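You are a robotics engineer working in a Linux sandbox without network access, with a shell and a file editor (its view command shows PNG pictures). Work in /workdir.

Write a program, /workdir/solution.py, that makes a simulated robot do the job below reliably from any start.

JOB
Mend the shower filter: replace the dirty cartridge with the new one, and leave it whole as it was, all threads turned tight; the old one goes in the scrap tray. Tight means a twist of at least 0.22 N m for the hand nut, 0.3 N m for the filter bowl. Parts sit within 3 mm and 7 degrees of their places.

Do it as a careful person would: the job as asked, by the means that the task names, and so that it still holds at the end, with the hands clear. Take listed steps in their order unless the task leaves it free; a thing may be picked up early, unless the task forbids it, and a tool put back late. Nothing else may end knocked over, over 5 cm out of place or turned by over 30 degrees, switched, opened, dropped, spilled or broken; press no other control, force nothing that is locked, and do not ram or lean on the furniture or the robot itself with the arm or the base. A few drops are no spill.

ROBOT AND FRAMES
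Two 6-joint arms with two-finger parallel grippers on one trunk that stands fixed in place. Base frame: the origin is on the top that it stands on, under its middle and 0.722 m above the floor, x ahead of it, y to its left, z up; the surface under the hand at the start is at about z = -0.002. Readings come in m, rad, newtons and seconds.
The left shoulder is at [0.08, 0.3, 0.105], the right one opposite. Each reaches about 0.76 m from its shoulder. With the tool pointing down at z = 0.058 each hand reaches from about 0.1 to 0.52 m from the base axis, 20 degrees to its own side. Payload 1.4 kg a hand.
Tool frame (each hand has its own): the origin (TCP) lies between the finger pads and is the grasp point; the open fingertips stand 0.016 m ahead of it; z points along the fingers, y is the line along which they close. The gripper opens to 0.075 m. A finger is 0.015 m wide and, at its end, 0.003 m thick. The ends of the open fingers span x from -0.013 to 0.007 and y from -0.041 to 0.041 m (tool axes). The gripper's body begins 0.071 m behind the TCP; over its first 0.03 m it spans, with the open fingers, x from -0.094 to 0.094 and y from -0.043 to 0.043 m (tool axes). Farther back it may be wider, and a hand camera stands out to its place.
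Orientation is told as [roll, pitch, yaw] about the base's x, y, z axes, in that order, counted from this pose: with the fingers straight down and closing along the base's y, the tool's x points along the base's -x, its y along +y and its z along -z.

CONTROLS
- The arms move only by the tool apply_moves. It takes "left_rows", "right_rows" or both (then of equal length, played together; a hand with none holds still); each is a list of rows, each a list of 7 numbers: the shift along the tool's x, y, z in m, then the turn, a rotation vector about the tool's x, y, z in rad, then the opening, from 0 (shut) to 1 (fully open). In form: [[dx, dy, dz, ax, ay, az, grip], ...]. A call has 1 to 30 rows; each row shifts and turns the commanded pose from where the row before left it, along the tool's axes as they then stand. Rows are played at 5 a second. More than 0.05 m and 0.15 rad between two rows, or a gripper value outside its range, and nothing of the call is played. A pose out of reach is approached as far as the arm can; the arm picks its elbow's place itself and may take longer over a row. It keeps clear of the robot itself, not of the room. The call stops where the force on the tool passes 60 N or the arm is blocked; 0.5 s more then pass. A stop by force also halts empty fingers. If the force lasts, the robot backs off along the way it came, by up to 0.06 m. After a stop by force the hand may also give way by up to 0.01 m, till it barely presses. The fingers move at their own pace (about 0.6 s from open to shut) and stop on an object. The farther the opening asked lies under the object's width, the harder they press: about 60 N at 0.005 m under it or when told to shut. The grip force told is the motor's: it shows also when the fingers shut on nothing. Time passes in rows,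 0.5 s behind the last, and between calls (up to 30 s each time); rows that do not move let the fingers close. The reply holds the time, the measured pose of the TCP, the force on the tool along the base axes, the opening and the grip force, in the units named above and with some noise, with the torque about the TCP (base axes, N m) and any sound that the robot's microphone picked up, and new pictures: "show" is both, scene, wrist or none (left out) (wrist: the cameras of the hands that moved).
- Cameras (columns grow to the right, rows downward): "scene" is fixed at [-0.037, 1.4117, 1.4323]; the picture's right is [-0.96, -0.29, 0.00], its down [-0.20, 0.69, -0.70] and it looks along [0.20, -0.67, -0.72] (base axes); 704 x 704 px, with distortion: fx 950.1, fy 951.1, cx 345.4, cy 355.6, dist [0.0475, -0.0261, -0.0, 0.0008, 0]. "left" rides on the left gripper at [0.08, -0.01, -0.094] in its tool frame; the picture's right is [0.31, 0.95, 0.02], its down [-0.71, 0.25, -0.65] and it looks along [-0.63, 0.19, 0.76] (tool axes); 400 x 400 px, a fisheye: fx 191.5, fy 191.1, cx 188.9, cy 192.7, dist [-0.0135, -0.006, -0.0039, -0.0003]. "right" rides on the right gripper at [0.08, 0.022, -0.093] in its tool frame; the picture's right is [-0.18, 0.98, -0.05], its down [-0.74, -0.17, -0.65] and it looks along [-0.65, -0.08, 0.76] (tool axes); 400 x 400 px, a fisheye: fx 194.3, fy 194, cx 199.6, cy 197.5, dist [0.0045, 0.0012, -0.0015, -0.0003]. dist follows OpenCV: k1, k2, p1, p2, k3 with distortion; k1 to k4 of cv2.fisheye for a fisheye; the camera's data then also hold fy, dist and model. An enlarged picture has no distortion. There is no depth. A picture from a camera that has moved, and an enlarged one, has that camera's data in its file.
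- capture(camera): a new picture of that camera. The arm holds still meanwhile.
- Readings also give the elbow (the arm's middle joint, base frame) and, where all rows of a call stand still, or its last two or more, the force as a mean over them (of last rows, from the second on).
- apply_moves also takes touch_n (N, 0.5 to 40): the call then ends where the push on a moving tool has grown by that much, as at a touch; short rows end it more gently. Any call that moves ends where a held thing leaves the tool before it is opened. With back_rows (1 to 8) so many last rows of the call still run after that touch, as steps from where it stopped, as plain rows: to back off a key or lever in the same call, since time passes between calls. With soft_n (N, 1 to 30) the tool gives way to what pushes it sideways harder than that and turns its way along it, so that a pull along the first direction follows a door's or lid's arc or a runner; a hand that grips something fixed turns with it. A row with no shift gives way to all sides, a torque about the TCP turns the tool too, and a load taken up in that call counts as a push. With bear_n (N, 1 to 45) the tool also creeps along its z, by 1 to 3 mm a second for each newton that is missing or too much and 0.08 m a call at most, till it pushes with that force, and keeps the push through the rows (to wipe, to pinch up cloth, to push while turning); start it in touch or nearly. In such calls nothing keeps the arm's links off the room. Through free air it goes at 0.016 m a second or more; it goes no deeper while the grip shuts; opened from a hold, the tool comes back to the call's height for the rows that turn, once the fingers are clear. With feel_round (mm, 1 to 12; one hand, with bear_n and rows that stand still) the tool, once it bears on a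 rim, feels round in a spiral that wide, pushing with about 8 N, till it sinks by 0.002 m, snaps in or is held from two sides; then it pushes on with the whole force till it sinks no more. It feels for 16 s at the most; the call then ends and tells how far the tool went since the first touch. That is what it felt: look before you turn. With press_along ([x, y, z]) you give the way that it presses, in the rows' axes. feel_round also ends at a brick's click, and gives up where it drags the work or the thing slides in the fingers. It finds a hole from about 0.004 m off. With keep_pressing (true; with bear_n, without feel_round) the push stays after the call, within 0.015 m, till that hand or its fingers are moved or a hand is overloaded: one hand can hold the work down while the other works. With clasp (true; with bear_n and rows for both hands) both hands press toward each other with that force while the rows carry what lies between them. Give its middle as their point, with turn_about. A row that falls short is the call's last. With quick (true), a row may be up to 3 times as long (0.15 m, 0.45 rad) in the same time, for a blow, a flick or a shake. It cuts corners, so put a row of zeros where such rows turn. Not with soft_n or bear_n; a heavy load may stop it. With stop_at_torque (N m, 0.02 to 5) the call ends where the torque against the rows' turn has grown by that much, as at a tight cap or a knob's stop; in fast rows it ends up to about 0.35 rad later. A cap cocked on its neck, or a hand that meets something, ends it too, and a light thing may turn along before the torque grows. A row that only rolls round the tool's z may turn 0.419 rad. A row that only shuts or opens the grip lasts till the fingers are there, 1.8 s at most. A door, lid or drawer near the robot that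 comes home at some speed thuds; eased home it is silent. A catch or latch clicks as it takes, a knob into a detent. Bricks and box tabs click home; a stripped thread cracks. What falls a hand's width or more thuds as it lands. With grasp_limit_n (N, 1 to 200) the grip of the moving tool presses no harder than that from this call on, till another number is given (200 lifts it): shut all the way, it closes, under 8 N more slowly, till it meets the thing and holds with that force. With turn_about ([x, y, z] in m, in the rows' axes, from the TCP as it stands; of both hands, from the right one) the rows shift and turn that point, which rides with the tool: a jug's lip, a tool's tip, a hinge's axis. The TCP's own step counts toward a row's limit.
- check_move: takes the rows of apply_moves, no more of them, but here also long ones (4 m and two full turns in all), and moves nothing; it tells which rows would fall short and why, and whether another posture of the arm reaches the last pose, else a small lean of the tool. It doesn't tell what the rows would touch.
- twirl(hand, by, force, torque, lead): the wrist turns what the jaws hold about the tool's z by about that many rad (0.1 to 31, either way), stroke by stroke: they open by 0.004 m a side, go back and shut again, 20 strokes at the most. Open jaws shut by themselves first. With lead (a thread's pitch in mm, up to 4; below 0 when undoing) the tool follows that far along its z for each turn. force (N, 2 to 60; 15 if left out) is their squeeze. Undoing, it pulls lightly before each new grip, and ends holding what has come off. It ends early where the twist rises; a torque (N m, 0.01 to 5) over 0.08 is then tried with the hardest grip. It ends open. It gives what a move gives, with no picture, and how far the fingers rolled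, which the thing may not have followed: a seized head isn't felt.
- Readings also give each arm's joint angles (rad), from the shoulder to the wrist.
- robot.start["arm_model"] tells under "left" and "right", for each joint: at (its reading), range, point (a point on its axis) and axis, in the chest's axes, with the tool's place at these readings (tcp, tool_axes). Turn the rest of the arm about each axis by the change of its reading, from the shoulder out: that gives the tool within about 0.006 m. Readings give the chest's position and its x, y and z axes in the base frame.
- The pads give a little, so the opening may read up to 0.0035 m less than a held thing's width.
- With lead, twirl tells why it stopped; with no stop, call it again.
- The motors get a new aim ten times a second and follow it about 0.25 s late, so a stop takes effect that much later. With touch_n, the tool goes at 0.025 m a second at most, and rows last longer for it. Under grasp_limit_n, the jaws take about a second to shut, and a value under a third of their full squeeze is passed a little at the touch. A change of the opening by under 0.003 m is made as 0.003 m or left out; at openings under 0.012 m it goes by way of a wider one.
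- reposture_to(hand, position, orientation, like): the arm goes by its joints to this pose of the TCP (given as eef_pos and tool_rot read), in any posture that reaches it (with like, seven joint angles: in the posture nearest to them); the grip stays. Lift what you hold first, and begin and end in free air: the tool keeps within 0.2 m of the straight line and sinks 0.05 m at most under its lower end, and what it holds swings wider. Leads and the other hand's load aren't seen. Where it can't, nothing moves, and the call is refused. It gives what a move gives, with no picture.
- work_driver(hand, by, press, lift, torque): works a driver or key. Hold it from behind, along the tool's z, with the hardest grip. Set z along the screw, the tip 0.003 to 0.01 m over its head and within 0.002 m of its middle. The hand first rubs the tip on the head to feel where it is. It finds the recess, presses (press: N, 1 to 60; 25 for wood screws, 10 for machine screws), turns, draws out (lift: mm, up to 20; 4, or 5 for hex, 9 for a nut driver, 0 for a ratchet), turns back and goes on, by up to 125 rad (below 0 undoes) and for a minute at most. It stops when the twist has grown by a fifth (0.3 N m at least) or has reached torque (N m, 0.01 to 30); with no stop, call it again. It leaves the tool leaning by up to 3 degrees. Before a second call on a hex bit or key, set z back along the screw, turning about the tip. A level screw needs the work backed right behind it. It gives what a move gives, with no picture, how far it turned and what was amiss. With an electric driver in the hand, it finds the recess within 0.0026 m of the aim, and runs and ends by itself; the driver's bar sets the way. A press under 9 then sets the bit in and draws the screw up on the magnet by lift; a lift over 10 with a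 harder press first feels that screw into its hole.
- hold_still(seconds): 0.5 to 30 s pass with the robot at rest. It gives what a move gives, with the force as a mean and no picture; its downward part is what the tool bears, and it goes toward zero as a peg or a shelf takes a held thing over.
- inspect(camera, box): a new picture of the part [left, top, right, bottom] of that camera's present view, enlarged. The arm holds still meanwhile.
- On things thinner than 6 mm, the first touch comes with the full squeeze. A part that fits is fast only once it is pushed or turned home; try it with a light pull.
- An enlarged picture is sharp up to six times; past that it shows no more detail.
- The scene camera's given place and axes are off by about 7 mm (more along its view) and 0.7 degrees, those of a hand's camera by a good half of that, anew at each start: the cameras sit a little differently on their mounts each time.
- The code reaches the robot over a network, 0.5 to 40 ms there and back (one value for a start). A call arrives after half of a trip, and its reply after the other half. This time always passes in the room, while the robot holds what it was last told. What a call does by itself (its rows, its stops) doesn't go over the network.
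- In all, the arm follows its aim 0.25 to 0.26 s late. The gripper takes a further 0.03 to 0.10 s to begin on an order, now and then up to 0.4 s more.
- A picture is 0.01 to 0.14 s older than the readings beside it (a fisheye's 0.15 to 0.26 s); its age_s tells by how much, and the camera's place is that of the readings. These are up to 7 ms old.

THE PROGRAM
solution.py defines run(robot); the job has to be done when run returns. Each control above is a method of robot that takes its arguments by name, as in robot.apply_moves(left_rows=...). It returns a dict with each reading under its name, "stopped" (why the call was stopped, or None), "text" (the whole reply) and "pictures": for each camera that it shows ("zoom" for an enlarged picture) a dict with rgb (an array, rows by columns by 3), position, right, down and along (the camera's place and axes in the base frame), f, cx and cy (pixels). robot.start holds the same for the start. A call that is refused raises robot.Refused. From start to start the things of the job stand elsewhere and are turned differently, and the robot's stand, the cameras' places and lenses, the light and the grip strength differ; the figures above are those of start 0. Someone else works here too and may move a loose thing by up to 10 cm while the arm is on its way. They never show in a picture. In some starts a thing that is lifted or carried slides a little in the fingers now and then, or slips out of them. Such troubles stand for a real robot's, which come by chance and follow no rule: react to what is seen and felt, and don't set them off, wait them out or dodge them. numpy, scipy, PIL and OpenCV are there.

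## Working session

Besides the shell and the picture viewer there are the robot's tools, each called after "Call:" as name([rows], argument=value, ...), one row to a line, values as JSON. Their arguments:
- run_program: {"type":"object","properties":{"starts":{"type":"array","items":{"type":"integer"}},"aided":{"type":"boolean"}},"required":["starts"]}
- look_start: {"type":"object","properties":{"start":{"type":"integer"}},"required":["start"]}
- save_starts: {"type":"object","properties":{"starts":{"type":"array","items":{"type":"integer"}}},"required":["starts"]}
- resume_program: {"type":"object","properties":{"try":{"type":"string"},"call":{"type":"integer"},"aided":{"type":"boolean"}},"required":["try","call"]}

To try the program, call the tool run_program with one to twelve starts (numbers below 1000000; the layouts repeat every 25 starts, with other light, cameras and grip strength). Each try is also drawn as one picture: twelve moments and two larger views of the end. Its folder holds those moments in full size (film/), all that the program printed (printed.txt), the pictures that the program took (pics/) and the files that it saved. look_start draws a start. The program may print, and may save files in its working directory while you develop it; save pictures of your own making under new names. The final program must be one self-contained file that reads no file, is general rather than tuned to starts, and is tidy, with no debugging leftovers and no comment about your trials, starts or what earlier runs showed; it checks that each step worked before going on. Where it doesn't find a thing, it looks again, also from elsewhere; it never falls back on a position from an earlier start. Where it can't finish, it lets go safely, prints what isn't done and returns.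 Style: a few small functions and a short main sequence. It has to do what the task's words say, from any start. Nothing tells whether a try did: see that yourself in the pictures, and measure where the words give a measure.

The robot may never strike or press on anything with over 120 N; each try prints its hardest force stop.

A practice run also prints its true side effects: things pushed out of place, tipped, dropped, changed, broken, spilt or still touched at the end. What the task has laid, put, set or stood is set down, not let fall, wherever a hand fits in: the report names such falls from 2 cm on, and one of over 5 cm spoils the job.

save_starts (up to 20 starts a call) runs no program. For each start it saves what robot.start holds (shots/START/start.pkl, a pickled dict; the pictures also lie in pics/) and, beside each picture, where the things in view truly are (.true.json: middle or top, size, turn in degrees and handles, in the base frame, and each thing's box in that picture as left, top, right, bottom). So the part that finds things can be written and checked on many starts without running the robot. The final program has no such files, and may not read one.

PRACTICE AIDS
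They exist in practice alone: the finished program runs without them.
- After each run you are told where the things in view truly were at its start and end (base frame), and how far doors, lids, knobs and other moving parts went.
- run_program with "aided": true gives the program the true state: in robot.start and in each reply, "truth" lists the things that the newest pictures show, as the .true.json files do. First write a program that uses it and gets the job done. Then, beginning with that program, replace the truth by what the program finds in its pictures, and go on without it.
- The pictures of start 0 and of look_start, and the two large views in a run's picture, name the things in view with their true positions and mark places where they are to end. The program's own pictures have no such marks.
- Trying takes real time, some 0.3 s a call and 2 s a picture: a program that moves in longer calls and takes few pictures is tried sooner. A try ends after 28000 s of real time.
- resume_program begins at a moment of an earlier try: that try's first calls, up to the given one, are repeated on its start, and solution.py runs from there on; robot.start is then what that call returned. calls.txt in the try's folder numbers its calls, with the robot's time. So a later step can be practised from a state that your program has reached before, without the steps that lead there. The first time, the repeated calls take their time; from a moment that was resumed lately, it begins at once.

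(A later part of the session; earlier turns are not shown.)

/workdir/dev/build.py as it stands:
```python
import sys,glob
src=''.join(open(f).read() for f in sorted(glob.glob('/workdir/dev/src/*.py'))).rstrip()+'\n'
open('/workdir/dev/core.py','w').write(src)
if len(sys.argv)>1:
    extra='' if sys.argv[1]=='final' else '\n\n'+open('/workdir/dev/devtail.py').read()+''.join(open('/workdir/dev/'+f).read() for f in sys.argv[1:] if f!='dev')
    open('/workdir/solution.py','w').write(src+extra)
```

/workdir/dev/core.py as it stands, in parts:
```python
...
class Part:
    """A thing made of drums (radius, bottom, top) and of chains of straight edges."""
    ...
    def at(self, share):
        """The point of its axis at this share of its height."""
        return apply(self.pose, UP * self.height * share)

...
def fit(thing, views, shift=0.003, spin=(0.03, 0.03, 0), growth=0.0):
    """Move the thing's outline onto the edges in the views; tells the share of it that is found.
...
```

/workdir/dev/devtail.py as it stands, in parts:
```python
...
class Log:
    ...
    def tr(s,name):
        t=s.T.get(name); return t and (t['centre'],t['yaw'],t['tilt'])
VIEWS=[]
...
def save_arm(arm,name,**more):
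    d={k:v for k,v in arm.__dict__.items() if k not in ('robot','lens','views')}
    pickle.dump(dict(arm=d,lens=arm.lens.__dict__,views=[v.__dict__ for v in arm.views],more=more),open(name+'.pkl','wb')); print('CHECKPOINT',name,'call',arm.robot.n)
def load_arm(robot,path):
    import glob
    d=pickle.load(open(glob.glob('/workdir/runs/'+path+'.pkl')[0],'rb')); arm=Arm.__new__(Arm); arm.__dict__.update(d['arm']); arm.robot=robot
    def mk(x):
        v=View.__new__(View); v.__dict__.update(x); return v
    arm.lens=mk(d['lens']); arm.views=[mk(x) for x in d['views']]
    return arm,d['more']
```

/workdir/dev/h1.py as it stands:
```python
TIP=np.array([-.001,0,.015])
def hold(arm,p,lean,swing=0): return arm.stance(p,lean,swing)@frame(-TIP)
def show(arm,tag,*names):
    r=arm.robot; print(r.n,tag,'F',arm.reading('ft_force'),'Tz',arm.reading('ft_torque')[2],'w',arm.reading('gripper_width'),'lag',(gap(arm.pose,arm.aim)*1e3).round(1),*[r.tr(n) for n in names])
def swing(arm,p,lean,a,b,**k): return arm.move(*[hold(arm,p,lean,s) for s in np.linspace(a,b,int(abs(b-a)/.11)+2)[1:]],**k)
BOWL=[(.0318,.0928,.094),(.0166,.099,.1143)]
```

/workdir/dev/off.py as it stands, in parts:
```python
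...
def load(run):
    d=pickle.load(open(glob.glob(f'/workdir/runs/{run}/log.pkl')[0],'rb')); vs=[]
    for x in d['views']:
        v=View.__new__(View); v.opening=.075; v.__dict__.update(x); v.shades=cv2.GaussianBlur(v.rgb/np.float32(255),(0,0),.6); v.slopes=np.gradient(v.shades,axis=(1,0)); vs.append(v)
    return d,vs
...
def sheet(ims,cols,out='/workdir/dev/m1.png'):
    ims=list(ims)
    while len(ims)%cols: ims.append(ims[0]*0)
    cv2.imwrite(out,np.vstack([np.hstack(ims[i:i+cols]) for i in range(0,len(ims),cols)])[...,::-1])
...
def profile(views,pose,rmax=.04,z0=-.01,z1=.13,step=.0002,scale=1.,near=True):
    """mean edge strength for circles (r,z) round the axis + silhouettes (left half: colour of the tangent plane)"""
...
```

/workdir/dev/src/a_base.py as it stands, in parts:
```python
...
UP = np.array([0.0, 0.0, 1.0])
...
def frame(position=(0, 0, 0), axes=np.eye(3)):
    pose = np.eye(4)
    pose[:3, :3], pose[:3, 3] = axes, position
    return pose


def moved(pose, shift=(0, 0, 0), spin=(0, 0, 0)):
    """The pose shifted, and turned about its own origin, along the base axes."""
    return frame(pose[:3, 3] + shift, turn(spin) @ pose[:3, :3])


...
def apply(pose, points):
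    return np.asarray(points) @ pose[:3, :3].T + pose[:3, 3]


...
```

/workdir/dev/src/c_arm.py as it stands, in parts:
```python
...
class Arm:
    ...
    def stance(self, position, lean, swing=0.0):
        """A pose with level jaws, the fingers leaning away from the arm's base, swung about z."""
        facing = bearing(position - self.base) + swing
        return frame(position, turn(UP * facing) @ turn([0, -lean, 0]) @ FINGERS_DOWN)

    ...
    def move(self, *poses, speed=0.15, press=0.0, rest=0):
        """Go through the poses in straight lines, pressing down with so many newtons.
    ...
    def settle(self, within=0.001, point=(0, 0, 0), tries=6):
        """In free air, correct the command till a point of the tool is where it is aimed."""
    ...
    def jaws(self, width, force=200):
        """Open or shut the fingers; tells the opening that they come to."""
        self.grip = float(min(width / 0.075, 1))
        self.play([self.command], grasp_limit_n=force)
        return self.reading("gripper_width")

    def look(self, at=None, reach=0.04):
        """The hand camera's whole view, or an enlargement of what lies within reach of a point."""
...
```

```bash
cd /workdir; cat $(ls -d runs/* | tail -1)/out.txt | cut -c1-260
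```

```text
0.5725362587766201 [0.3462 0.212  0.1563]
13 shut F [1.1 0.2 1.1] Tz -0.04 w 0.0337 lag [0.1 0.7 0.8 3.  1.7 2.3] ([0.337, 0.207, 0.105], -42.0, 0) ([0.337, 0.207, 0.065], -96.0, 0)
14 lift 0.004 F [-3.9  0.9 -4.2] Tz 0.02 w 0.0337 lag [ 1.4  0.3  0.5  1.9 -2.1  2.1] ([0.336, 0.208, 0.109], -42.0, 0) ([0.337, 0.207, 0.065], -96.0, 0)
16 lift 0.008 F [-0.8  0.8 -2.3] Tz -0.01 w 0.0337 lag [ 1.1  0.9  1.3  0.2 -6.8  3.6] ([0.336, 0.207, 0.112], -42.0, 1) ([0.337, 0.207, 0.065], -96.0, 0)
18 lift 0.015 F [-3.5  1.  -4.6] Tz 0.0 w 0.0337 lag [  1.7   0.7   3.7  -1.6 -13.4   3.3] ([0.335, 0.208, 0.117], -42.0, 1) ([0.337, 0.207, 0.065], -96.0, 0)
20 lift 0.05 F [-2.   0.1 -3.2] Tz 0.02 w 0.0337 lag [  2.2   0.5   3.9  -1.6 -13.3   3.2] ([0.333, 0.208, 0.151], -42.0, 1) ([0.337, 0.207, 0.065], -96.0, 0)
22 lift 0.1 F [-2.8  1.  -3.6] Tz -0.03 w 0.0337 lag [  1.    0.9   4.   -0.9 -11.1   3.2] ([0.333, 0.208, 0.201], -42.0, 1) ([0.337, 0.207, 0.065], -96.0, 0)
30 over F [-4.6 -1.5 -3.2] Tz -0.02 w 0.0337 lag [ 0.6  0.1 -0.   1.  -3.1  0.5] ([0.4, 0.451, 0.078], 0.0, 1)
32 down F [-0.6 -0.1  0.9] Tz 0.01 w 0.0337 lag [  2.6   1.2   2.7   4.9 -12.3   1.6] ([0.398, 0.449, 0.066], -1.0, 1)
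33 press F [-0.2  0.3  3.1] Tz 0.02 w 0.0337 lag [  2.8   1.3   3.    5.8 -14.    1.4] ([0.398, 0.449, 0.066], -1.0, 1)
CHECKPOINT cpA call 48
50 at F [ 3.2 -0.8  2.4] Tz 0.0 w 0.0446 lag [ 0.2  0.   0.8 -4.6 -3.9 -3.7] ([0.337, 0.207, 0.123], 58.0, 0) ([0.337, 0.207, 0.101], -103.0, 0) ([0.337, 0.207, 0.065], -96.0, 0)
53 break F [-1.   0.5  3.4] Tz -0.04 w 0.0271 lag [ 0.8  0.7  0.9 -0.7  1.3 10.3] ([0.337, 0.207, 0.123], 60.0, 0) ([0.337, 0.207, 0.101], -103.0, 0) ([0.337, 0.207, 0.065], -96.0, 0)
54 break F [-1.7  0.7  0.4] Tz -0.06 w 0.0271 lag [ 0.7  1.   0.9 -1.6  1.   4.9] ([0.337, 0.207, 0.123], 63.0, 0) ([0.337, 0.207, 0.101], -103.0, 0) ([0.337, 0.207, 0.065], -96.0, 0)
55 break F [-4.1  1.1  0.8] Tz -0.04 w 0.0267 lag [ 0.7  1.   0.8 -3.3 -0.3  5.9] ([0.337, 0.207, 0.123], 69.0, 0) ([0.337, 0.207, 0.101], -103.0, 0) ([0.337, 0.207, 0.065], -96.0, 0)
56 turned F [ 2.5 -1.9  3.1] Tz -0.07 w 0.0267 lag [ 1.1  0.2  0.8 -7.6 -7.4 10.8] ([0.337, 0.207, 0.124], -177.0, 0) ([0.337, 0.207, 0.101], -103.0, 0) ([0.337, 0.207, 0.065], -96.0, 0)
    ([0.337, 0.207, 0.124], -177.0, 0)
65 turned F [ 1.1 -1.7  3.4] Tz -0.05 w 0.0267 lag [  0.2  -0.5   0.  -12.7  -2.6   8.8] ([0.337, 0.208, 0.124], -52.0, 0) ([0.338, 0.207, 0.101], -103.0, 0) ([0.337, 0.207, 0.065], -96.0, 0)
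    ([0.337, 0.207, 0.124], -52.0, 0)
76 turned F [ 2.6 -2.9  4.9] Tz -0.03 w 0.0254 lag [ 1.9  0.7  0.  -9.9 -3.9 15.9] ([0.337, 0.208, 0.125], 71.0, 0) ([0.338, 0.208, 0.101], -103.0, 0) ([0.337, 0.208, 0.065], -96.0, 0)
    ([0.337, 0.207, 0.125], 72.0, 0)
85 turned F [ 3.6 -2.9  5.5] Tz -0.11 w 0.0251 lag [ 0.5 -0.4 -1.7 -4.4  1.8  7.5] ([0.337, 0.207, 0.125], -160.0, 0) ([0.338, 0.208, 0.101], -103.0, 0) ([0.337, 0.207, 0.065], -96.0, 0)
    ([0.337, 0.207, 0.125], -160.0, 0)
97 turned F [ 1.1 -1.3  3.4] Tz -0.05 w 0.0264 lag [ 1.4  0.4  0.1 -2.9 -2.3  9.4] ([0.337, 0.207, 0.125], -34.0, 0) ([0.338, 0.208, 0.101], -103.0, 0) ([0.337, 0.207, 0.065], -96.0, 0)
99   pull F [-2.8 -0.2 -5.7] Tz 0.04 w 0.0264 lag [ 1.4  0.3  3.7 -3.9 -5.4  4.7] ([0.338, 0.207, 0.126], -34.0, 0) ([0.338, 0.208, 0.101], -103.0, 0) ([0.337, 0.207, 0.065], -96.0, 0)
    ([0.337, 0.207, 0.125], -34.0, 0)
109 turned F [ 0.8 -1.6  2.8] Tz -0.1 w 0.0267 lag [ 1.2  0.   0.  -6.3 -3.1  8.1] ([0.337, 0.208, 0.126], 91.0, 0) ([0.338, 0.208, 0.101], -103.0, 0) ([0.337, 0.208, 0.065], -96.0, 0)
111   pull F [-4.8 -0.9 -5.1] Tz 0.01 w 0.0267 lag [ 1.   0.1  3.8 -6.7 -7.4  4.5] ([0.337, 0.208, 0.126], 91.0, 0) ([0.338, 0.208, 0.101], -103.0, 0) ([0.337, 0.208, 0.065], -96.0, 0)
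    ([0.337, 0.208, 0.126], 91.0, 0)
123 turned F [ 1.9 -1.1  5.9] Tz -0.09 w 0.0264 lag [ 1.4  0.3  0.8 -9.2 -0.4 11.1] ([0.337, 0.208, 0.126], -145.0, 0) ([0.338, 0.208, 0.101], -104.0, 0) ([0.337, 0.208, 0.065], -97.0, 0)
125   pull F [-3.1 -0.4 -6.5] Tz 0.04 w 0.0264 lag [ 1.6  0.3  4.5 -6.7 -3.1  1.9] ([0.337, 0.208, 0.126], -145.0, 0) ([0.338, 0.208, 0.101], -104.0, 0) ([0.337, 0.208, 0.065], -97.0, 0)
    ([0.337, 0.208, 0.126], -145.0, 0)
137 turned F [ 5.  -2.9  5.3] Tz -0.08 w 0.0248 lag [  1.5  -0.1  -0.5 -10.5  -4.7  12.8] ([0.337, 0.208, 0.127], -22.0, 0) ([0.338, 0.208, 0.101], -104.0, 0) ([0.337, 0.208, 0.065], -97.0, 0)
139   pull F [-2.9 -0.5 -4.9] Tz 0.0 w 0.0248 lag [ 1.7 -0.3  3.2 -8.1 -4.6  3.7] ([0.337, 0.208, 0.127], -21.0, 0) ([0.338, 0.208, 0.101], -104.0, 0) ([0.337, 0.208, 0.065], -97.0, 0)
    ([0.337, 0.208, 0.127], -21.0, 0)
147 turned F [ 3.7 -0.9  4.7] Tz -0.09 w 0.0257 lag [ 1.6 -0.2 -0.5 -6.5  1.1  8.3] ([0.337, 0.208, 0.127], 106.0, 0) ([0.337, 0.208, 0.101], -104.0, 0) ([0.337, 0.208, 0.065], -97.0, 0)
149   pull F [-1.6 -1.3 -4.5] Tz -0.03 w 0.0257 lag [ 0.9 -0.3  3.3 -7.4 -3.9  1.8] ([0.337, 0.208, 0.127], 106.0, 0) ([0.338, 0.208, 0.101], -104.0, 0) ([0.337, 0.208, 0.065], -97.0, 0)
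    ([0.337, 0.208, 0.127], 106.0, 0)
158 turned F [ 3.4 -1.7  3.9] Tz -0.11 w 0.0267 lag [ 1.6  0.  -0.3 -5.8  0.4 11.3] ([0.337, 0.208, 0.128], -128.0, 0) ([0.337, 0.208, 0.101], -104.0, 0) ([0.337, 0.208, 0.065], -97.0, 0)
160   pull F [-3.1 -0.3 -6. ] Tz -0.01 w 0.0267 lag [ 1.6  0.   3.4 -6.7 -3.2  2. ] ([0.337, 0.208, 0.128], -128.0, 0) ([0.337, 0.208, 0.101], -104.0, 0) ([0.337, 0.208, 0.065], -97.0, 0)
    ([0.337, 0.208, 0.128], -128.0, 0)
171 turned F [ 2.2 -1.1  2.2] Tz -0.08 w 0.0267 lag [  0.5  -0.8  -0.8 -12.8   0.2   8.9] ([0.337, 0.208, 0.128], -2.0, 0) ([0.338, 0.208, 0.101], -104.0, 0) ([0.337, 0.208, 0.065], -97.0, 0)
173   pull F [-1.6 -0.8 -4.3] Tz 0.02 w 0.0267 lag [  0.7  -1.    2.8 -13.1  -0.6   1.6] ([0.337, 0.208, 0.128], -3.0, 0) ([0.337, 0.208, 0.101], -104.0, 0) ([0.337, 0.208, 0.065], -97.0, 0)
    ([0.337, 0.208, 0.128], -3.0, 0)
183 turned F [ 2.  -1.5  5. ] Tz -0.07 w 0.0261 lag [ 1.3  0.  -0.2 -7.9 -0.4 14.2] ([0.337, 0.208, 0.128], 121.0, 0) ([0.337, 0.208, 0.101], -104.0, 0) ([0.337, 0.208, 0.065], -97.0, 0)
185   pull F [-0.7 -1.3 -3.4] Tz 0.02 w 0.0261 lag [ 1.3 -0.2  3.4 -8.1 -4.6  2.8] ([0.337, 0.208, 0.128], 121.0, 0) ([0.337, 0.208, 0.101], -104.0, 0) ([0.337, 0.208, 0.065], -97.0, 0)
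    ([0.337, 0.208, 0.128], 121.0, 0)
193 turned F [ 4.2 -1.9  3.3] Tz -0.06 w 0.0251 lag [  0.8  -1.7   0.6 -20.5  -0.8  15.3] ([0.337, 0.209, 0.129], -113.0, 1) ([0.337, 0.209, 0.101], -104.0, 1) ([0.337, 0.208, 0.066], -97.0, 1)
195   pull F [-0.6 -1.2 -5.5] Tz 0.03 w 0.0251 lag [  0.8  -1.7   4.2 -20.9  -3.    6.2] ([0.337, 0.209, 0.129], -113.0, 1) ([0.338, 0.209, 0.101], -104.0, 0) ([0.337, 0.208, 0.066], -97.0, 0)
    ([0.337, 0.208, 0.129], -113.0, 0)
204 turned F [ 1.9 -0.6  3.6] Tz -0.04 w 0.0261 lag [ 1.1 -0.8  0.2 -1.   2.5 10.7] ([0.337, 0.208, 0.13], 14.0, 2) ([0.337, 0.207, 0.101], -104.0, 0) ([0.337, 0.208, 0.065], -97.0, 0)
206   pull F [-1.3  0.2 -2. ] Tz -0.01 w 0.0261 lag [ 2.2 -1.1  0.1 -1.9 -0.6  3.9] ([0.336, 0.208, 0.134], 13.0, 2) ([0.337, 0.207, 0.101], -104.0, 0) ([0.337, 0.208, 0.065], -97.0, 0)
CHECKPOINT cpB call 208
real time 527 cpu 2
```

```bash
cd /workdir/dev
python3 - <<'EOF'
from off import *
d,vs=load('012*'); print(len(vs))
sheet([cv2.resize(vs[i].rgb,(450,450)) for i in (6,7,8,9,10,13,14,15,16,17,-2,-1)],4)
EOF
```

```text
31
```

View /workdir/dev/m1.png

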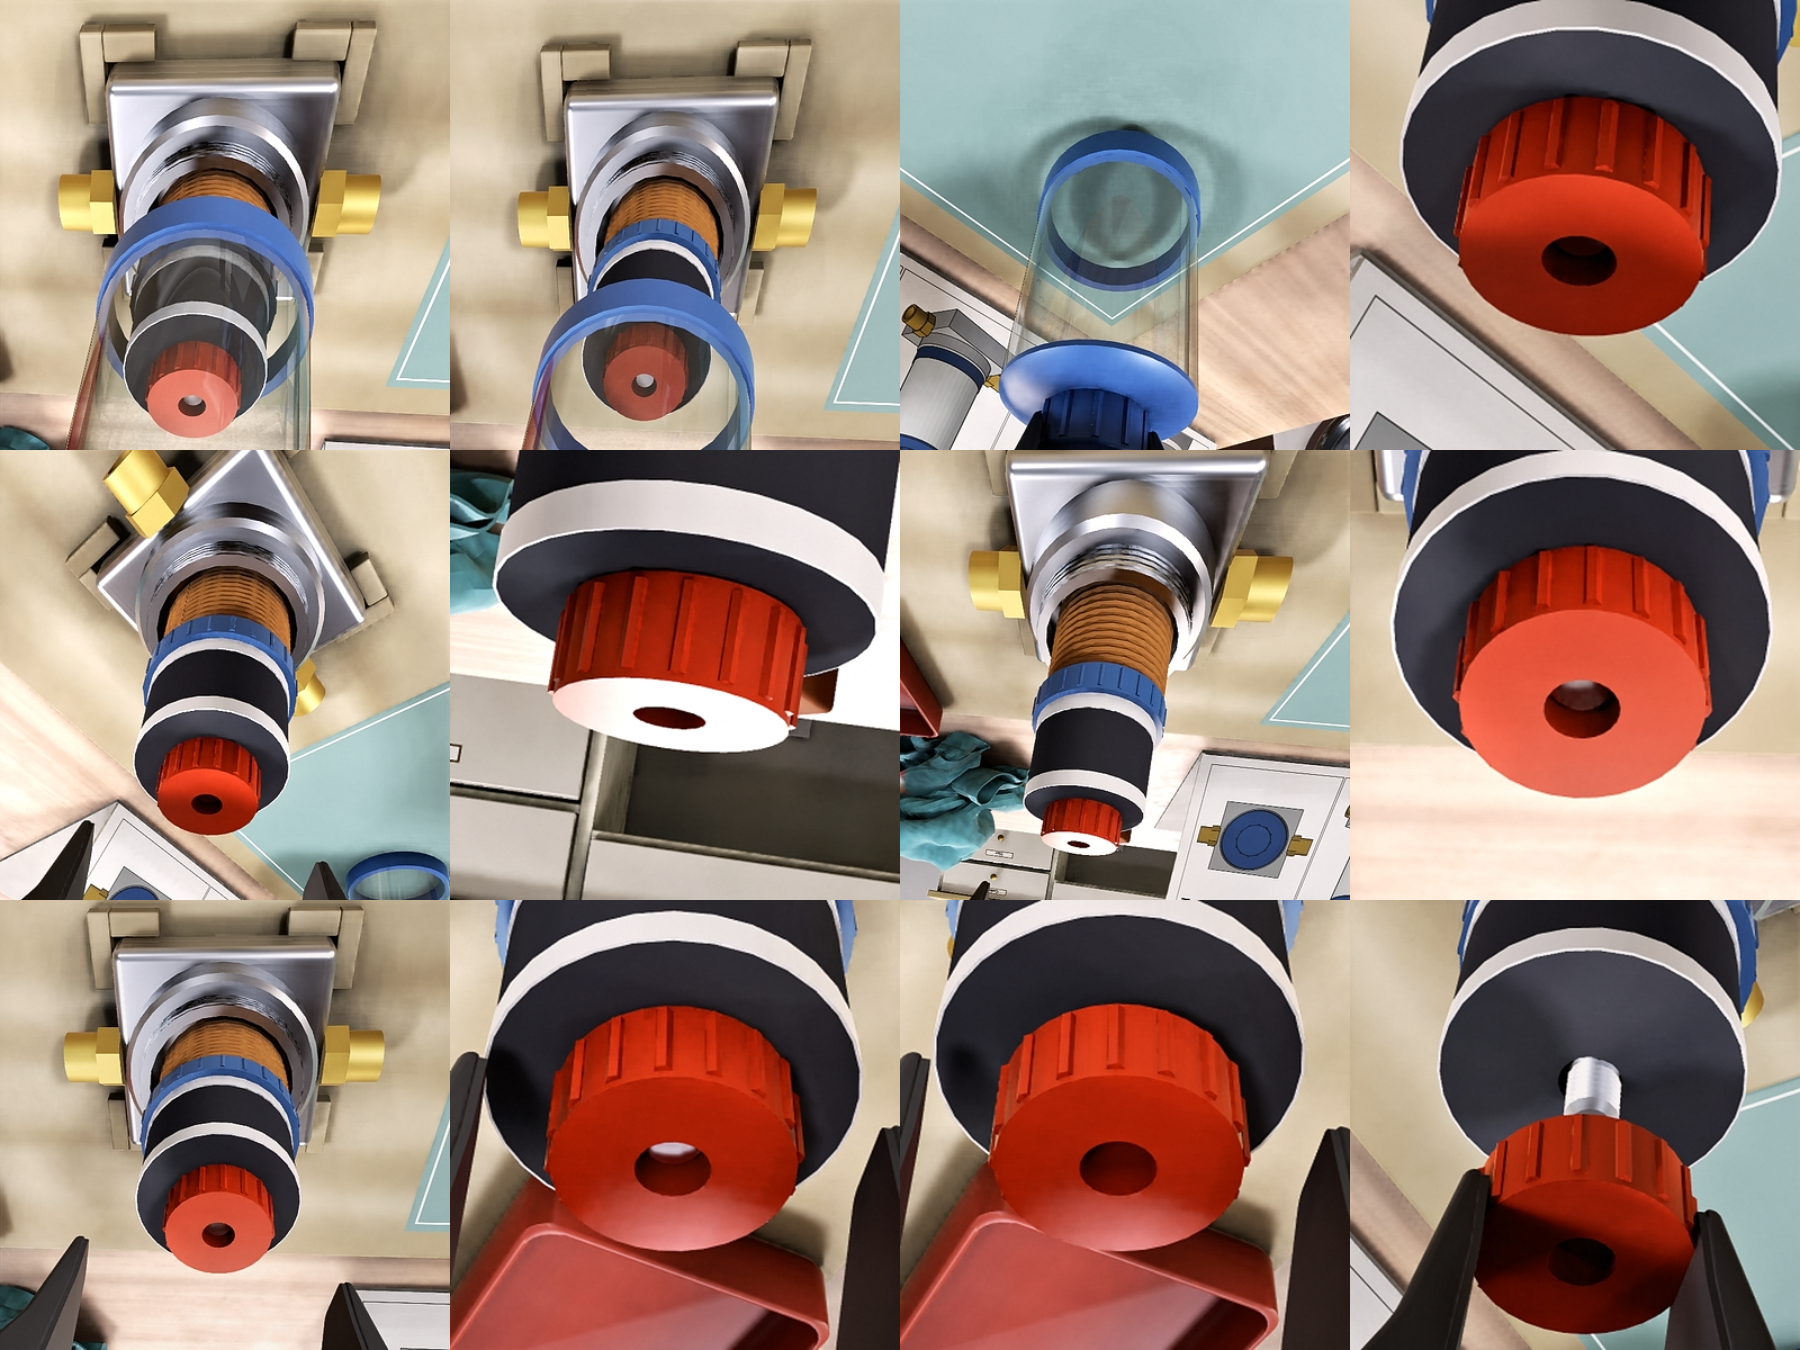

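```bash
cd /workdir/dev; head -2 ../runs/012*/calls.txt; tail -1 ../runs/012*/calls.txt; python3 - <<'EOF'
from off import *
d,vs=load('012*'); s=1.05
z=vs[9:17]
n=Part('nut',[(.0125,0,.011)],frame([.346,.212,.11]),s); print(fit(n,z[::2],.003,(0,0,0)),n.at(1))
for v in z[::2]:
    m=Part('nut',n.drums,n.pose,s); print(round(fit(m,[v],.002,(0,0,0)),2),(m.at(1)-n.at(1))*1e3)
im,pk=profile(z[::2],frame(n.at(1)-UP*.087*s),rmax=.03,z0=.06,z1=.095,step=.0001,scale=s); print(pk)
im2,pk=profile([z[5],z[1],z[3],z[7]],frame(n.at(1)-UP*.087*s),rmax=.045,z0=-.04,z1=.095,step=.00015,scale=s); print(pk)
cv2.imwrite('m1.png',np.vstack([im[:,:897],im2[:,:897]])[...,::-1])
EOF
```

```text
1 1.8 s apply_moves
2 3.7 s apply_moves
312 443.5 s inspect
0.4288272290493497 [0.3462 0.2115 0.121 ]
0.43 [ 0.0068 -0.1303  0.3966]
0.47 [ 0.0599 -0.1902  0.8118]
0.55 [-0.3303  0.283   0.0212]
0.39 [0.4761 0.1911 0.7589]
[(21.1, 75.0, 0.31), (13.0, 87.0, 0.26), (21.9, 75.6, 0.26), (4.0, 87.0, 0.24), (13.9, 87.4, 0.23), (3.3, 87.0, 0.21), (1.6, 86.1, 0.21), (15.2, 86.0, 0.21), (14.6, 86.4, 0.21), (12.4, 88.1, 0.21)]
[(20.8, 75.2, 0.41), (13.2, 87.4, 0.41), (3.4, 87.5, 0.35), (4.6, 88.7, 0.32), (24.0, 10.7, 0.31), (21.6, 49.9, 0.31), (34.9, -2.9, 0.29), (23.8, 8.9, 0.29), (22.0, 44.9, 0.29), (20.2, 47.8, 0.29)]
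```

View /workdir/dev/m1.png

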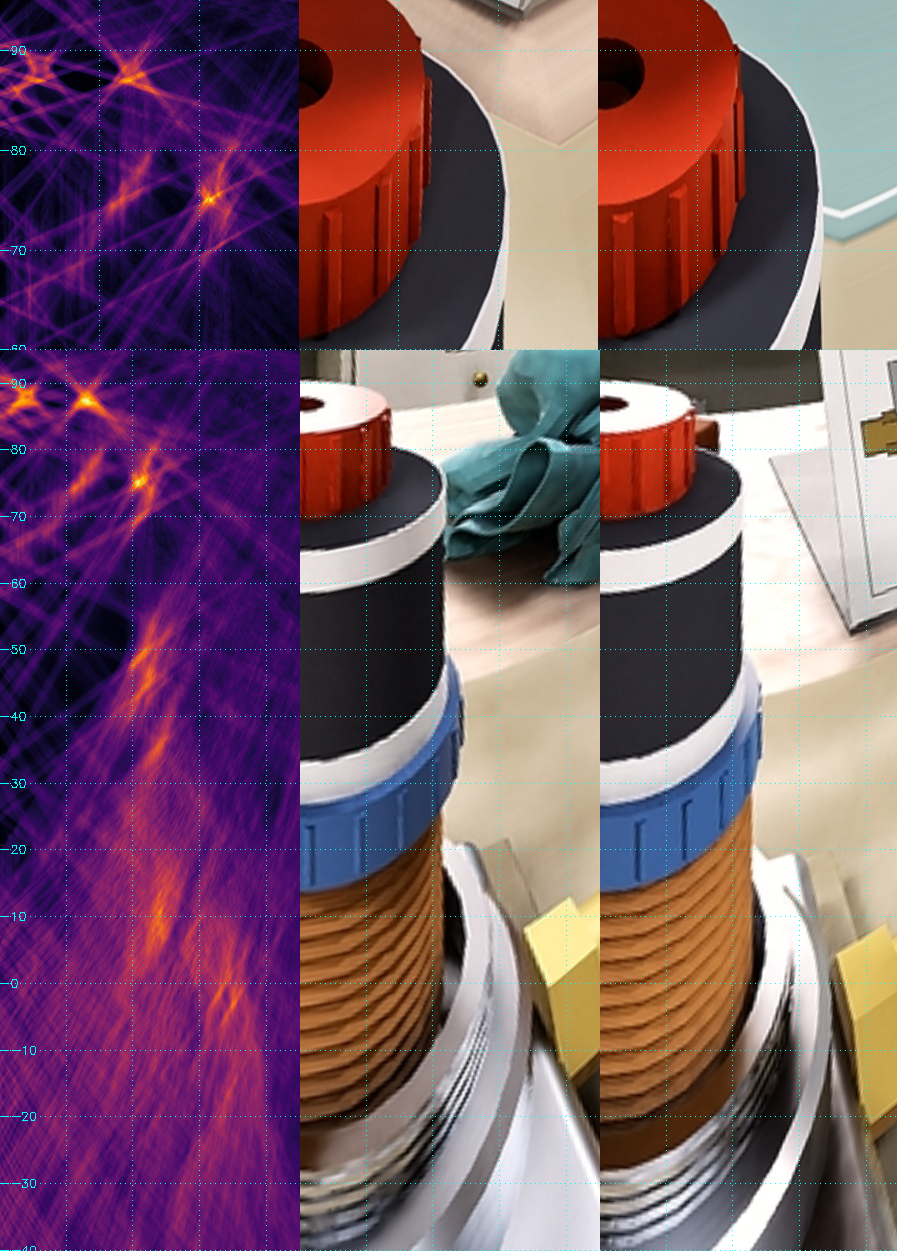

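```bash
cd /workdir/dev; cat >> h1.py <<'EOF'
def scan(arm,p,lean,offs,deep,name,w=0):
    for o in offs:
        q=p+np.r_[o,0]*1e-3
        arm.move(hold(arm,q+UP*.004,lean),speed=.03,press=-w); arm.settle(.0008,TIP,3); a=apply(arm.pose,TIP)-p
        arm.move(hold(arm,q-UP*deep,lean),speed=.02); b=apply(arm.pose,TIP)-p
        arm.move(arm.aim,press=3); c=apply(arm.pose,TIP)-p
        print(o,(a*1e3).round(1),(b*1e3).round(1),(c*1e3).round(1),arm.robot.tr(name),arm.robot.tr('filter head')[::2])
        arm.move(hold(arm,q+UP*.006,lean),speed=.03,press=-w)
def around(arm,p,reach,h=.03,poses=((.9,.3),(-.9,.3),(0,.7),(0,.15))):
    z=[]
    for sw,l in poses:
        arm.move(arm.stance(p+UP*h,l,sw),rest=2); z.append(arm.look(p-UP*.005,reach))
    return z
def put(arm,p,lean,high):
    a=apply(arm.aim,TIP); a[2]=high; b=p.copy(); b[2]=high
    arm.move(hold(arm,a,lean),hold(arm,b,lean),hold(arm,p+UP*.008,lean)); arm.move(hold(arm,p,lean),speed=.02); arm.move(arm.aim,press=2); show(arm,'put'); arm.move(arm.aim); arm.jaws(.075); arm.move(moved(arm.aim,UP*.04))
def take(arm,p,lean,high):
    a=apply(arm.aim,TIP); a[2]=high; b=p.copy(); b[2]=high
    arm.move(hold(arm,a,lean),hold(arm,b,lean)); arm.move(hold(arm,p,lean),speed=.06); arm.settle(.001,TIP,4); arm.jaws(0,15); show(arm,'take')
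EOF
cat > e6.py <<'EOF'
@dev
def run(robot):
    arm,m=load_arm(robot,'012*/cpB'); s=1.05; axis=np.array([.3458,.2122,0]); seat=.121-.087*s; mat=m['mat']*[1,1,0]+UP*(seat-.032*s); al,ac=m['along'],m['across']; L=.15
    swing(arm,m['p']+UP*.02,L,1.09,0); tip=axis+UP*(seat+.083*s); H=.14
    print('nut'); scan(arm,tip+UP*.0045,L,[(0,0),(1,0),(2,0),(3,0),(5,0),(-1,0),(-2,0),(-3,0)],.003,'hand nut')
    put(arm,mat-al*.06-ac*.05+UP*.0045,L,H)
    print('views',len(VIEWS)); around(arm,tip,.025)
    take(arm,axis+UP*(seat+.060*s),L,H); arm.move(hold(arm,tip+UP*.025,L),speed=.04,rest=2); arm.look(tip+UP*.02,.035)
    print('block'); scan(arm,tip+UP*.015*s,L,[(0,0),(1,0),(2,0),(3,0),(-1,0),(-2,0),(-3,0),(0,1),(0,2),(0,3),(0,-1),(0,-2),(0,-3)],.005,'carbon block')
    put(arm,mat-al*.05+ac*.04+UP*.015*s,L,H)
    take(arm,axis+UP*(seat+.0395*s),L,H); arm.move(hold(arm,tip+UP*.015,L),speed=.04,rest=2); arm.look(tip+UP*.01,.035)
    p=mat+al*.02-ac*.05; put(arm,p+UP*.0035*s,L,H)
    print('views',len(VIEWS)); around(arm,p+UP*.01,.03,.05,((.5,.1),(-.5,.1)))
    take(arm,axis+UP*(seat+.022*s),.2,H); arm.move(hold(arm,tip+UP*.032,.2),speed=.04,rest=2); arm.look(tip+UP*.02,.035)
    save_arm(arm,'cpC',**dict(m,axis=axis,seat=seat,mat=mat,tip=tip))
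    p=np.array([.392,.022,mat[2]+.004]); put(arm,p+UP*.022*s,.3,.15)
    print('views',len(VIEWS)); around(arm,p+UP*.036,.035,.03,((.6,.3),(-.6,.3),(0,.6))); arm.look(p,.08)
    arm.move(hold(arm,p+UP*.15,.4))
    print('views',len(VIEWS))
    for sw,l in ((.9,.3),(-.9,.3),(0,.7),(0,.15)):
        arm.move(arm.stance(tip+UP*.03,l,sw),rest=2); arm.look(tip-UP*.005,.02); arm.look(axis+UP*seat,.06)
    save_arm(arm,'cpD',**dict(m,axis=axis,seat=seat,mat=mat,tip=tip))
EOF
python3 build.py h1.py e6.py
```

```text
(no output)
```

Call:
resume_program(try="012_start12", call=312, aided=true)

```text
start 12: the program ran to its end; ended at 650 s after 207 calls; force stops 0; side effects: none; picture: runs/013_start12/film.png
truly, at the start (base frame, m): new cartridge middle [0.304, -0.242, 0.024], turned 19.0 degrees; spacer disc middle [0.338, 0.207, 0.081], turned -97.0 degrees; carbon block middle [0.338, 0.207, 0.101], turned -97.0 degrees; filter bowl middle [0.338, 0.207, 0.099], turned -97.0 degrees; dirty cartridge middle [0.338, 0.207, 0.057], turned -97.0 degrees; scrap tray top [0.386, 0.019, 0.009], turned 83.0 degrees; filter head middle [0.338, 0.207, 0.065], turned -97.0 degrees; folded yellow t-shirt middle [0.563, -0.258, 0.029], turned 84.0 degrees; folded red t-shirt middle [0.553, -0.25, 0.008], turned 82.0 degrees; linen tray middle [0.557, -0.255, -0.001], turned 83.0 degrees; service board middle [0.328, 0.128, 0.002], turned -97.0 degrees; blue dish middle [0.517, -0.436, 0.002], turned 91.0 degrees; filter leaflet middle [0.619, 0.464, 0.126], turned -97.0 degrees; cedar block middle [0.639, 0.194, 0.011], turned -59.0 degrees; scrap tray middle [0.386, 0.019, 0.017], turned 83.0 degrees; teal t-shirt middle [0.567, 0.003, 0.025],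 its own corners (two of the hem, then the upper outer ends) [[0.645, 0.003, -0.005], [0.584, -0.007, -0.006], [0.555, 0.096, -0.006], [0.623, -0.074, -0.006]], the middle of its top edge [0.493, 0.048, -0.001], 20% lying open
truly, at the end (base frame, m): new cartridge middle [0.304, -0.242, 0.024], turned 19.0 degrees; spacer disc middle [0.356, 0.44, 0.009], turned -56.0 degrees; carbon block middle [0.4, 0.354, 0.021], turned 76.0 degrees; hand nut middle [0.31, 0.354, 0.011], turned -18.0 degrees; filter bowl middle [0.419, 0.462, 0.065], turned 3.0 degrees; dirty cartridge middle [0.382, 0.015, 0.028], turned -122.0 degrees; scrap tray top [0.386, 0.019, 0.009], turned 83.0 degrees; filter head middle [0.338, 0.207, 0.065], turned -97.0 degrees; service board middle [0.328, 0.128, 0.002], turned -97.0 degrees; folded yellow t-shirt middle [0.563, -0.258, 0.029], turned 84.0 degrees; folded red t-shirt middle [0.553, -0.25, 0.008], turned 82.0 degrees; linen tray middle [0.557, -0.255, -0.001], turned 83.0 degrees; blue dish middle [0.517, -0.436, 0.002], turned 91.0 degrees; scrap tray middle [0.386, 0.019, 0.017], turned 83.0 degrees; teal t-shirt middle [0.567, 0.003, 0.025], its own corners (two of the hem, then the upper outer ends) [[0.645, 0.003, -0.005], [0.584, -0.007, -0.006], [0.555, 0.096, -0.006], [0.623, -0.074, -0.006]], the middle of its top edge [0.493, 0.048, -0.001], 20% lying open; cedar block middle [0.639, 0.194, 0.011], turned -59.0 degrees
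```

```bash
cd /workdir; cat $(ls -d runs/* | tail -1)/out.txt | cut -c1-200
```

```text
nut
(0, 0) [-0.5 -0.2  3.8] [-0.3 -0.1  0.3] [-0.2 -0.1 -0. ] ([0.337, 0.208, 0.129], -48.0, 0) ([0.337, 0.208, 0.065], 0)
(1, 0) [0.7 0.3 3.9] [1.8 0.1 2.9] [1.7 0.2 2.7] ([0.339, 0.208, 0.132], -48.0, 1) ([0.337, 0.208, 0.065], 0)
(2, 0) [1.9 0.5 3.2] [2.1 0.5 3. ] [2.1 0.5 2.8] ([0.339, 0.209, 0.132], -48.0, 0) ([0.337, 0.208, 0.065], 0)
(3, 0) [2.8 0.6 4.6] [2.8 0.7 2.6] [2.7 0.7 2.4] ([0.34, 0.209, 0.132], -48.0, 1) ([0.337, 0.208, 0.065], 0)
(5, 0) [ 6.2 -0.5  3.7] [ 5.9 -0.4  2.7] [ 6.  -0.2  2.6] ([0.343, 0.208, 0.132], -48.0, 1) ([0.337, 0.208, 0.065], 0)
(-1, 0) [-1.5 -0.5  3.7] [-1.7 -0.2  2.7] [-1.6 -0.2  2.4] ([0.336, 0.208, 0.132], -48.0, 1) ([0.337, 0.208, 0.065], 0)
(-2, 0) [-3.1  0.9  3.1] [-2.4  0.7  2.8] [-2.5  0.7  2.6] ([0.335, 0.209, 0.132], -48.0, 0) ([0.337, 0.208, 0.065], 0)
(-3, 0) [-3.4  0.6  3.3] [-3.1  0.5  2.8] [-3.   0.4  2.6] ([0.334, 0.208, 0.132], -48.0, 1) ([0.337, 0.208, 0.065], 0)
54 put F [ 0.3 -0.6  9. ] Tz 0.01 w 0.0257 lag [ 0.4 -1.6 -3.6 -1.8 -1.5  3.2]
views 0
68 take F [0.6 0.  0.8] Tz 0.0 w 0.0413 lag [ 0.7 -0.1  1.  -5.8  3.9  2.6]
block
(0, 0) [0.2 0.5 4.3] [ 0.2 -0.5 -5.6] [-0.1 -0.4 -8.1] ([0.337, 0.207, 0.134], 49.0, 1) ([0.337, 0.206, 0.065], 0)
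(1, 0) [-0.3  0.3  2.5] [ 0.4  0.1 -6.7] [ 0.2  0.2 -9.5] ([0.337, 0.207, 0.133], 49.0, 1) ([0.337, 0.206, 0.065], 0)
(2, 0) [ 1.8 -0.8  3.8] [ 2.8 -0.9 -0.6] [ 2.9 -0.6 -0.8] ([0.34, 0.207, 0.142], 49.0, 1) ([0.337, 0.206, 0.065], 0)
(3, 0) [ 3.1 -0.2  3.2] [ 3.  -0.1 -0.7] [ 3.   0.  -0.8] ([0.34, 0.208, 0.142], 49.0, 1) ([0.337, 0.206, 0.065], 0)
(-1, 0) [-1.3 -0.4  4.9] [-1.2  0.2 -0.5] [-1.1  0.5 -0.8] ([0.336, 0.208, 0.142], 49.0, 1) ([0.337, 0.206, 0.065], 0)
(-2, 0) [-2.   0.5  4.4] [-2.3  0.6 -0.5] [-2.4  0.6 -0.7] ([0.335, 0.209, 0.142], 49.0, 1) ([0.337, 0.206, 0.065], 0)
(-3, 0) [-1.8 -0.7  5.7] [-2.1 -0.6 -0.7] [-2.1 -0.6 -0.6] ([0.335, 0.207, 0.142], 49.0, 1) ([0.337, 0.206, 0.065], 0)
(0, 1) [-0.2  1.4  2.9] [ 0.6  2.1 -0.6] [ 0.4  2.2 -0.9] ([0.338, 0.211, 0.142], 49.0, 1) ([0.337, 0.206, 0.065], 0)
(0, 2) [-0.   2.6  3.8] [ 0.2  1.7 -0.6] [ 0.2  1.7 -0.7] ([0.337, 0.209, 0.142], 49.0, 1) ([0.337, 0.206, 0.065], 0)
(0, 3) [0.5 2.5 3.8] [-0.1  3.1 -0.8] [-0.   3.3 -1. ] ([0.337, 0.211, 0.142], 50.0, 1) ([0.337, 0.206, 0.065], 0)
(0, -1) [-0.8 -2.3  3.2] [-0.4 -2.4 -6.1] [ -0.8  -2.3 -11.7] ([0.337, 0.206, 0.131], 49.0, 0) ([0.337, 0.206, 0.065], 0)
(0, -2) [ 0.6 -2.2  3.6] [-0.  -2.  -6.9] [ -1.1  -1.6 -11.8] ([0.337, 0.207, 0.13], 49.0, 1) ([0.337, 0.206, 0.065], 0)
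(0, -3) [-0.6 -2.4  2.9] [-0.6 -1.9 -6.8] [ -0.7  -1.9 -10.1] ([0.337, 0.206, 0.132], 49.0, 1) ([0.337, 0.206, 0.065], 0)
151 put F [-1.   0.3  3.4] Tz -0.01 w 0.0409 lag [ 0.7 -2.6  2.  -2.  -1.2 -5.2]
161 take F [-1.5  0.8  1. ] Tz 0.02 w 0.0479 lag [ 0.7  0.2  0.5  0.  -1.9  0.6]
166 put F [-4.2 -2.8 17.3] Tz -0.16 w 0.0479 lag [-31.9  -9.7 -29.8 -31.4 170.3  10.5]
views 6
179 take F [-0.7  0.1  0.7] Tz 0.0 w 0.0432 lag [-0.3 -0.2 -0.8 -0.6  1.2 -4.7]
CHECKPOINT cpC call 181
184 put F [-1.8  0.9  3.6] Tz -0.01 w 0.0432 lag [ 1.2  2.  -0.5  0.8 -0.1  9.2]
views 9
views 13
CHECKPOINT cpD call 207
real time 337 cpu 2
```

```bash
cd /workdir/dev
python3 - <<'EOF'
from off import *
d,vs=load('013*'); print(len(vs))
sheet([cv2.resize(vs[i].rgb,(400,400)) for i in (0,2,4,5,6,8,9,11,13,14,15,18,19,20,21)],5)
EOF
```

```text
21Traceback (most recent call last):
  File "<stdin>", line 3, in <module>
IndexError: list index out of range
```

View /workdir/dev/m1.png

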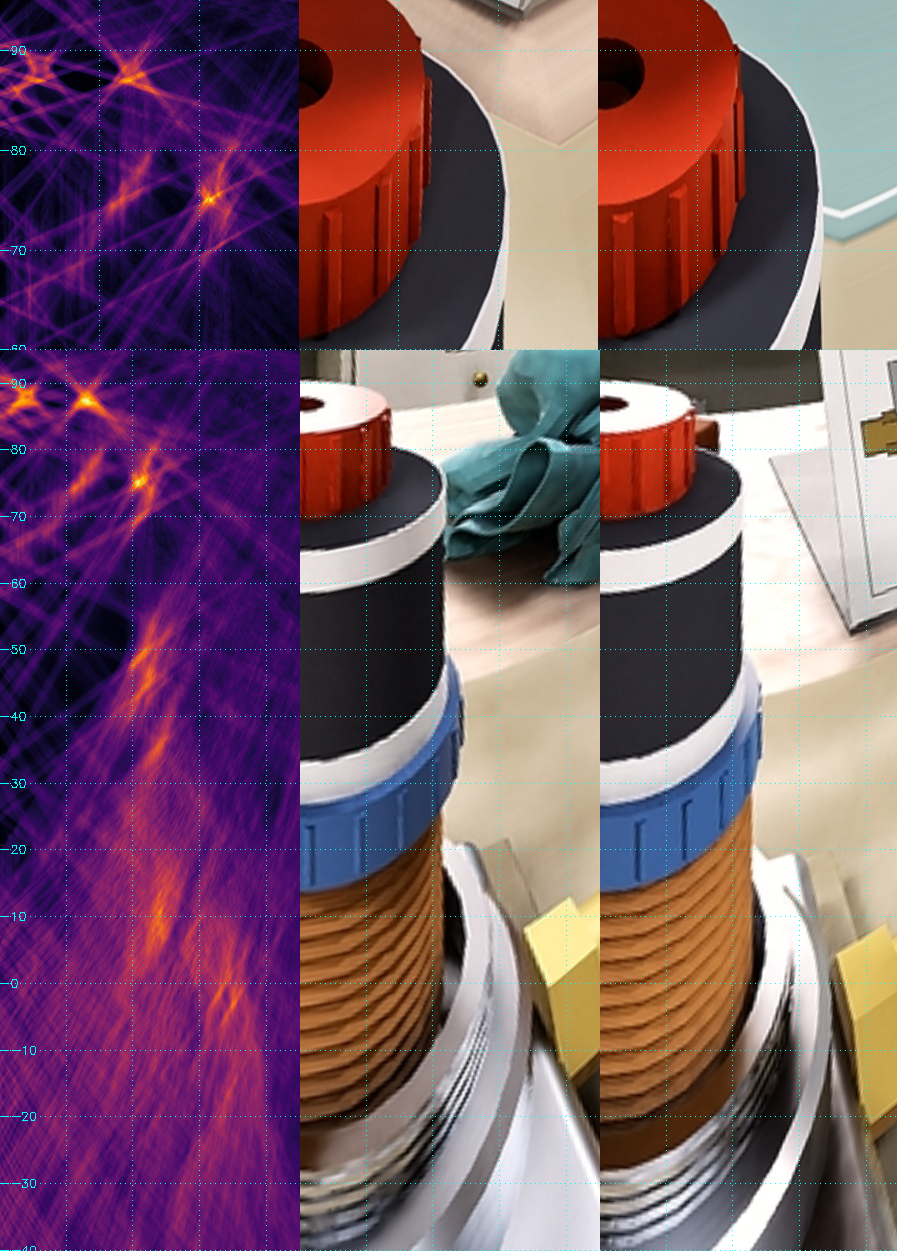

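View /workdir/runs/013_start12/film.png

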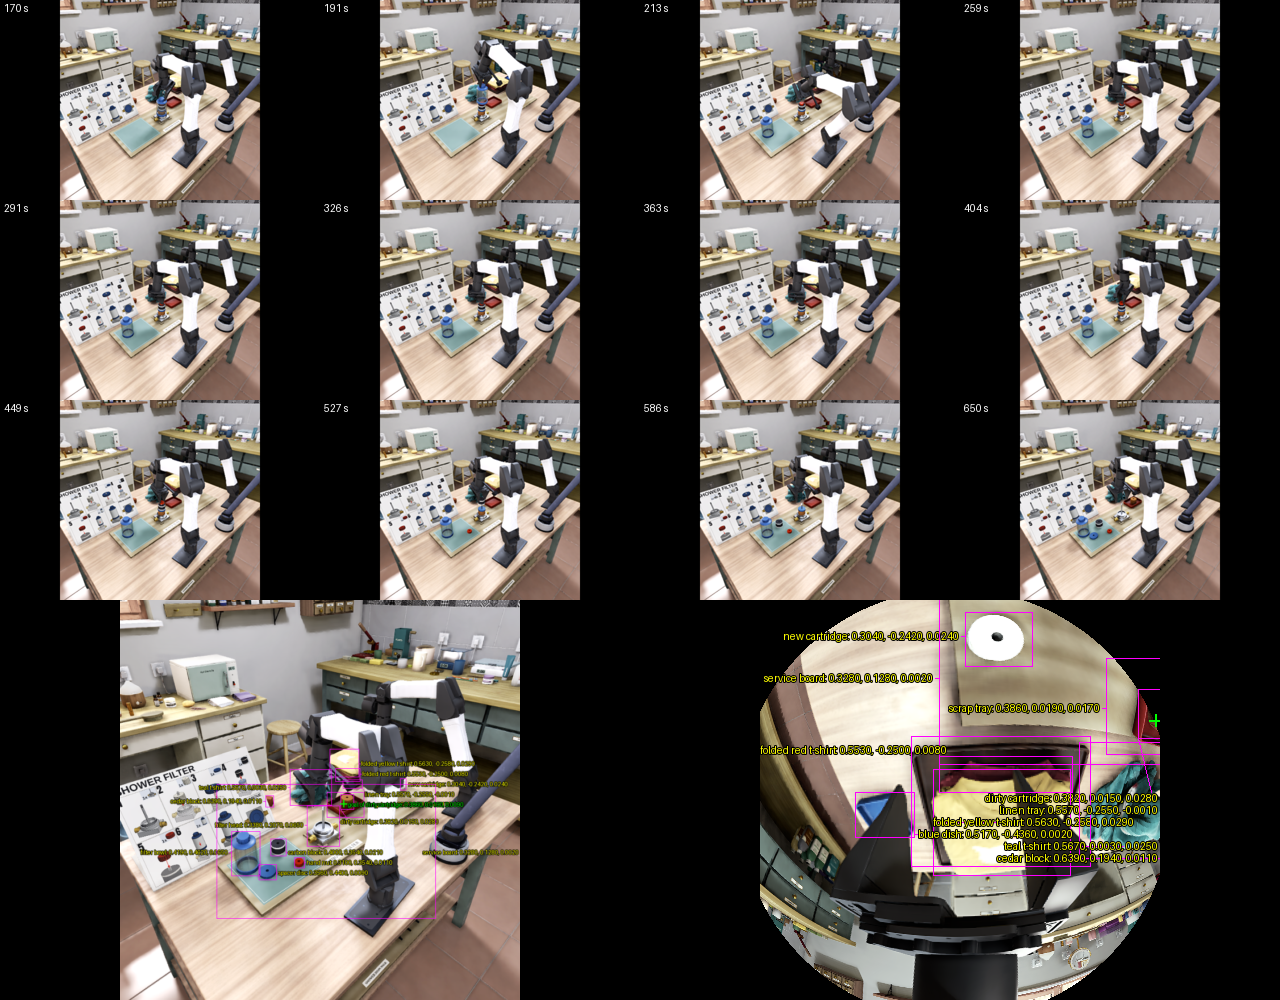

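```bash
cd /workdir/dev; python3 - <<'EOF'
from off import *
d,vs=load('013*'); print(len(vs))
sheet([cv2.resize(vs[i].rgb,(330,330)) for i in (0,2,4,5,6,8,9,11,12,13,14,17,18,19,20)],5)
EOF
```

```text
21
```

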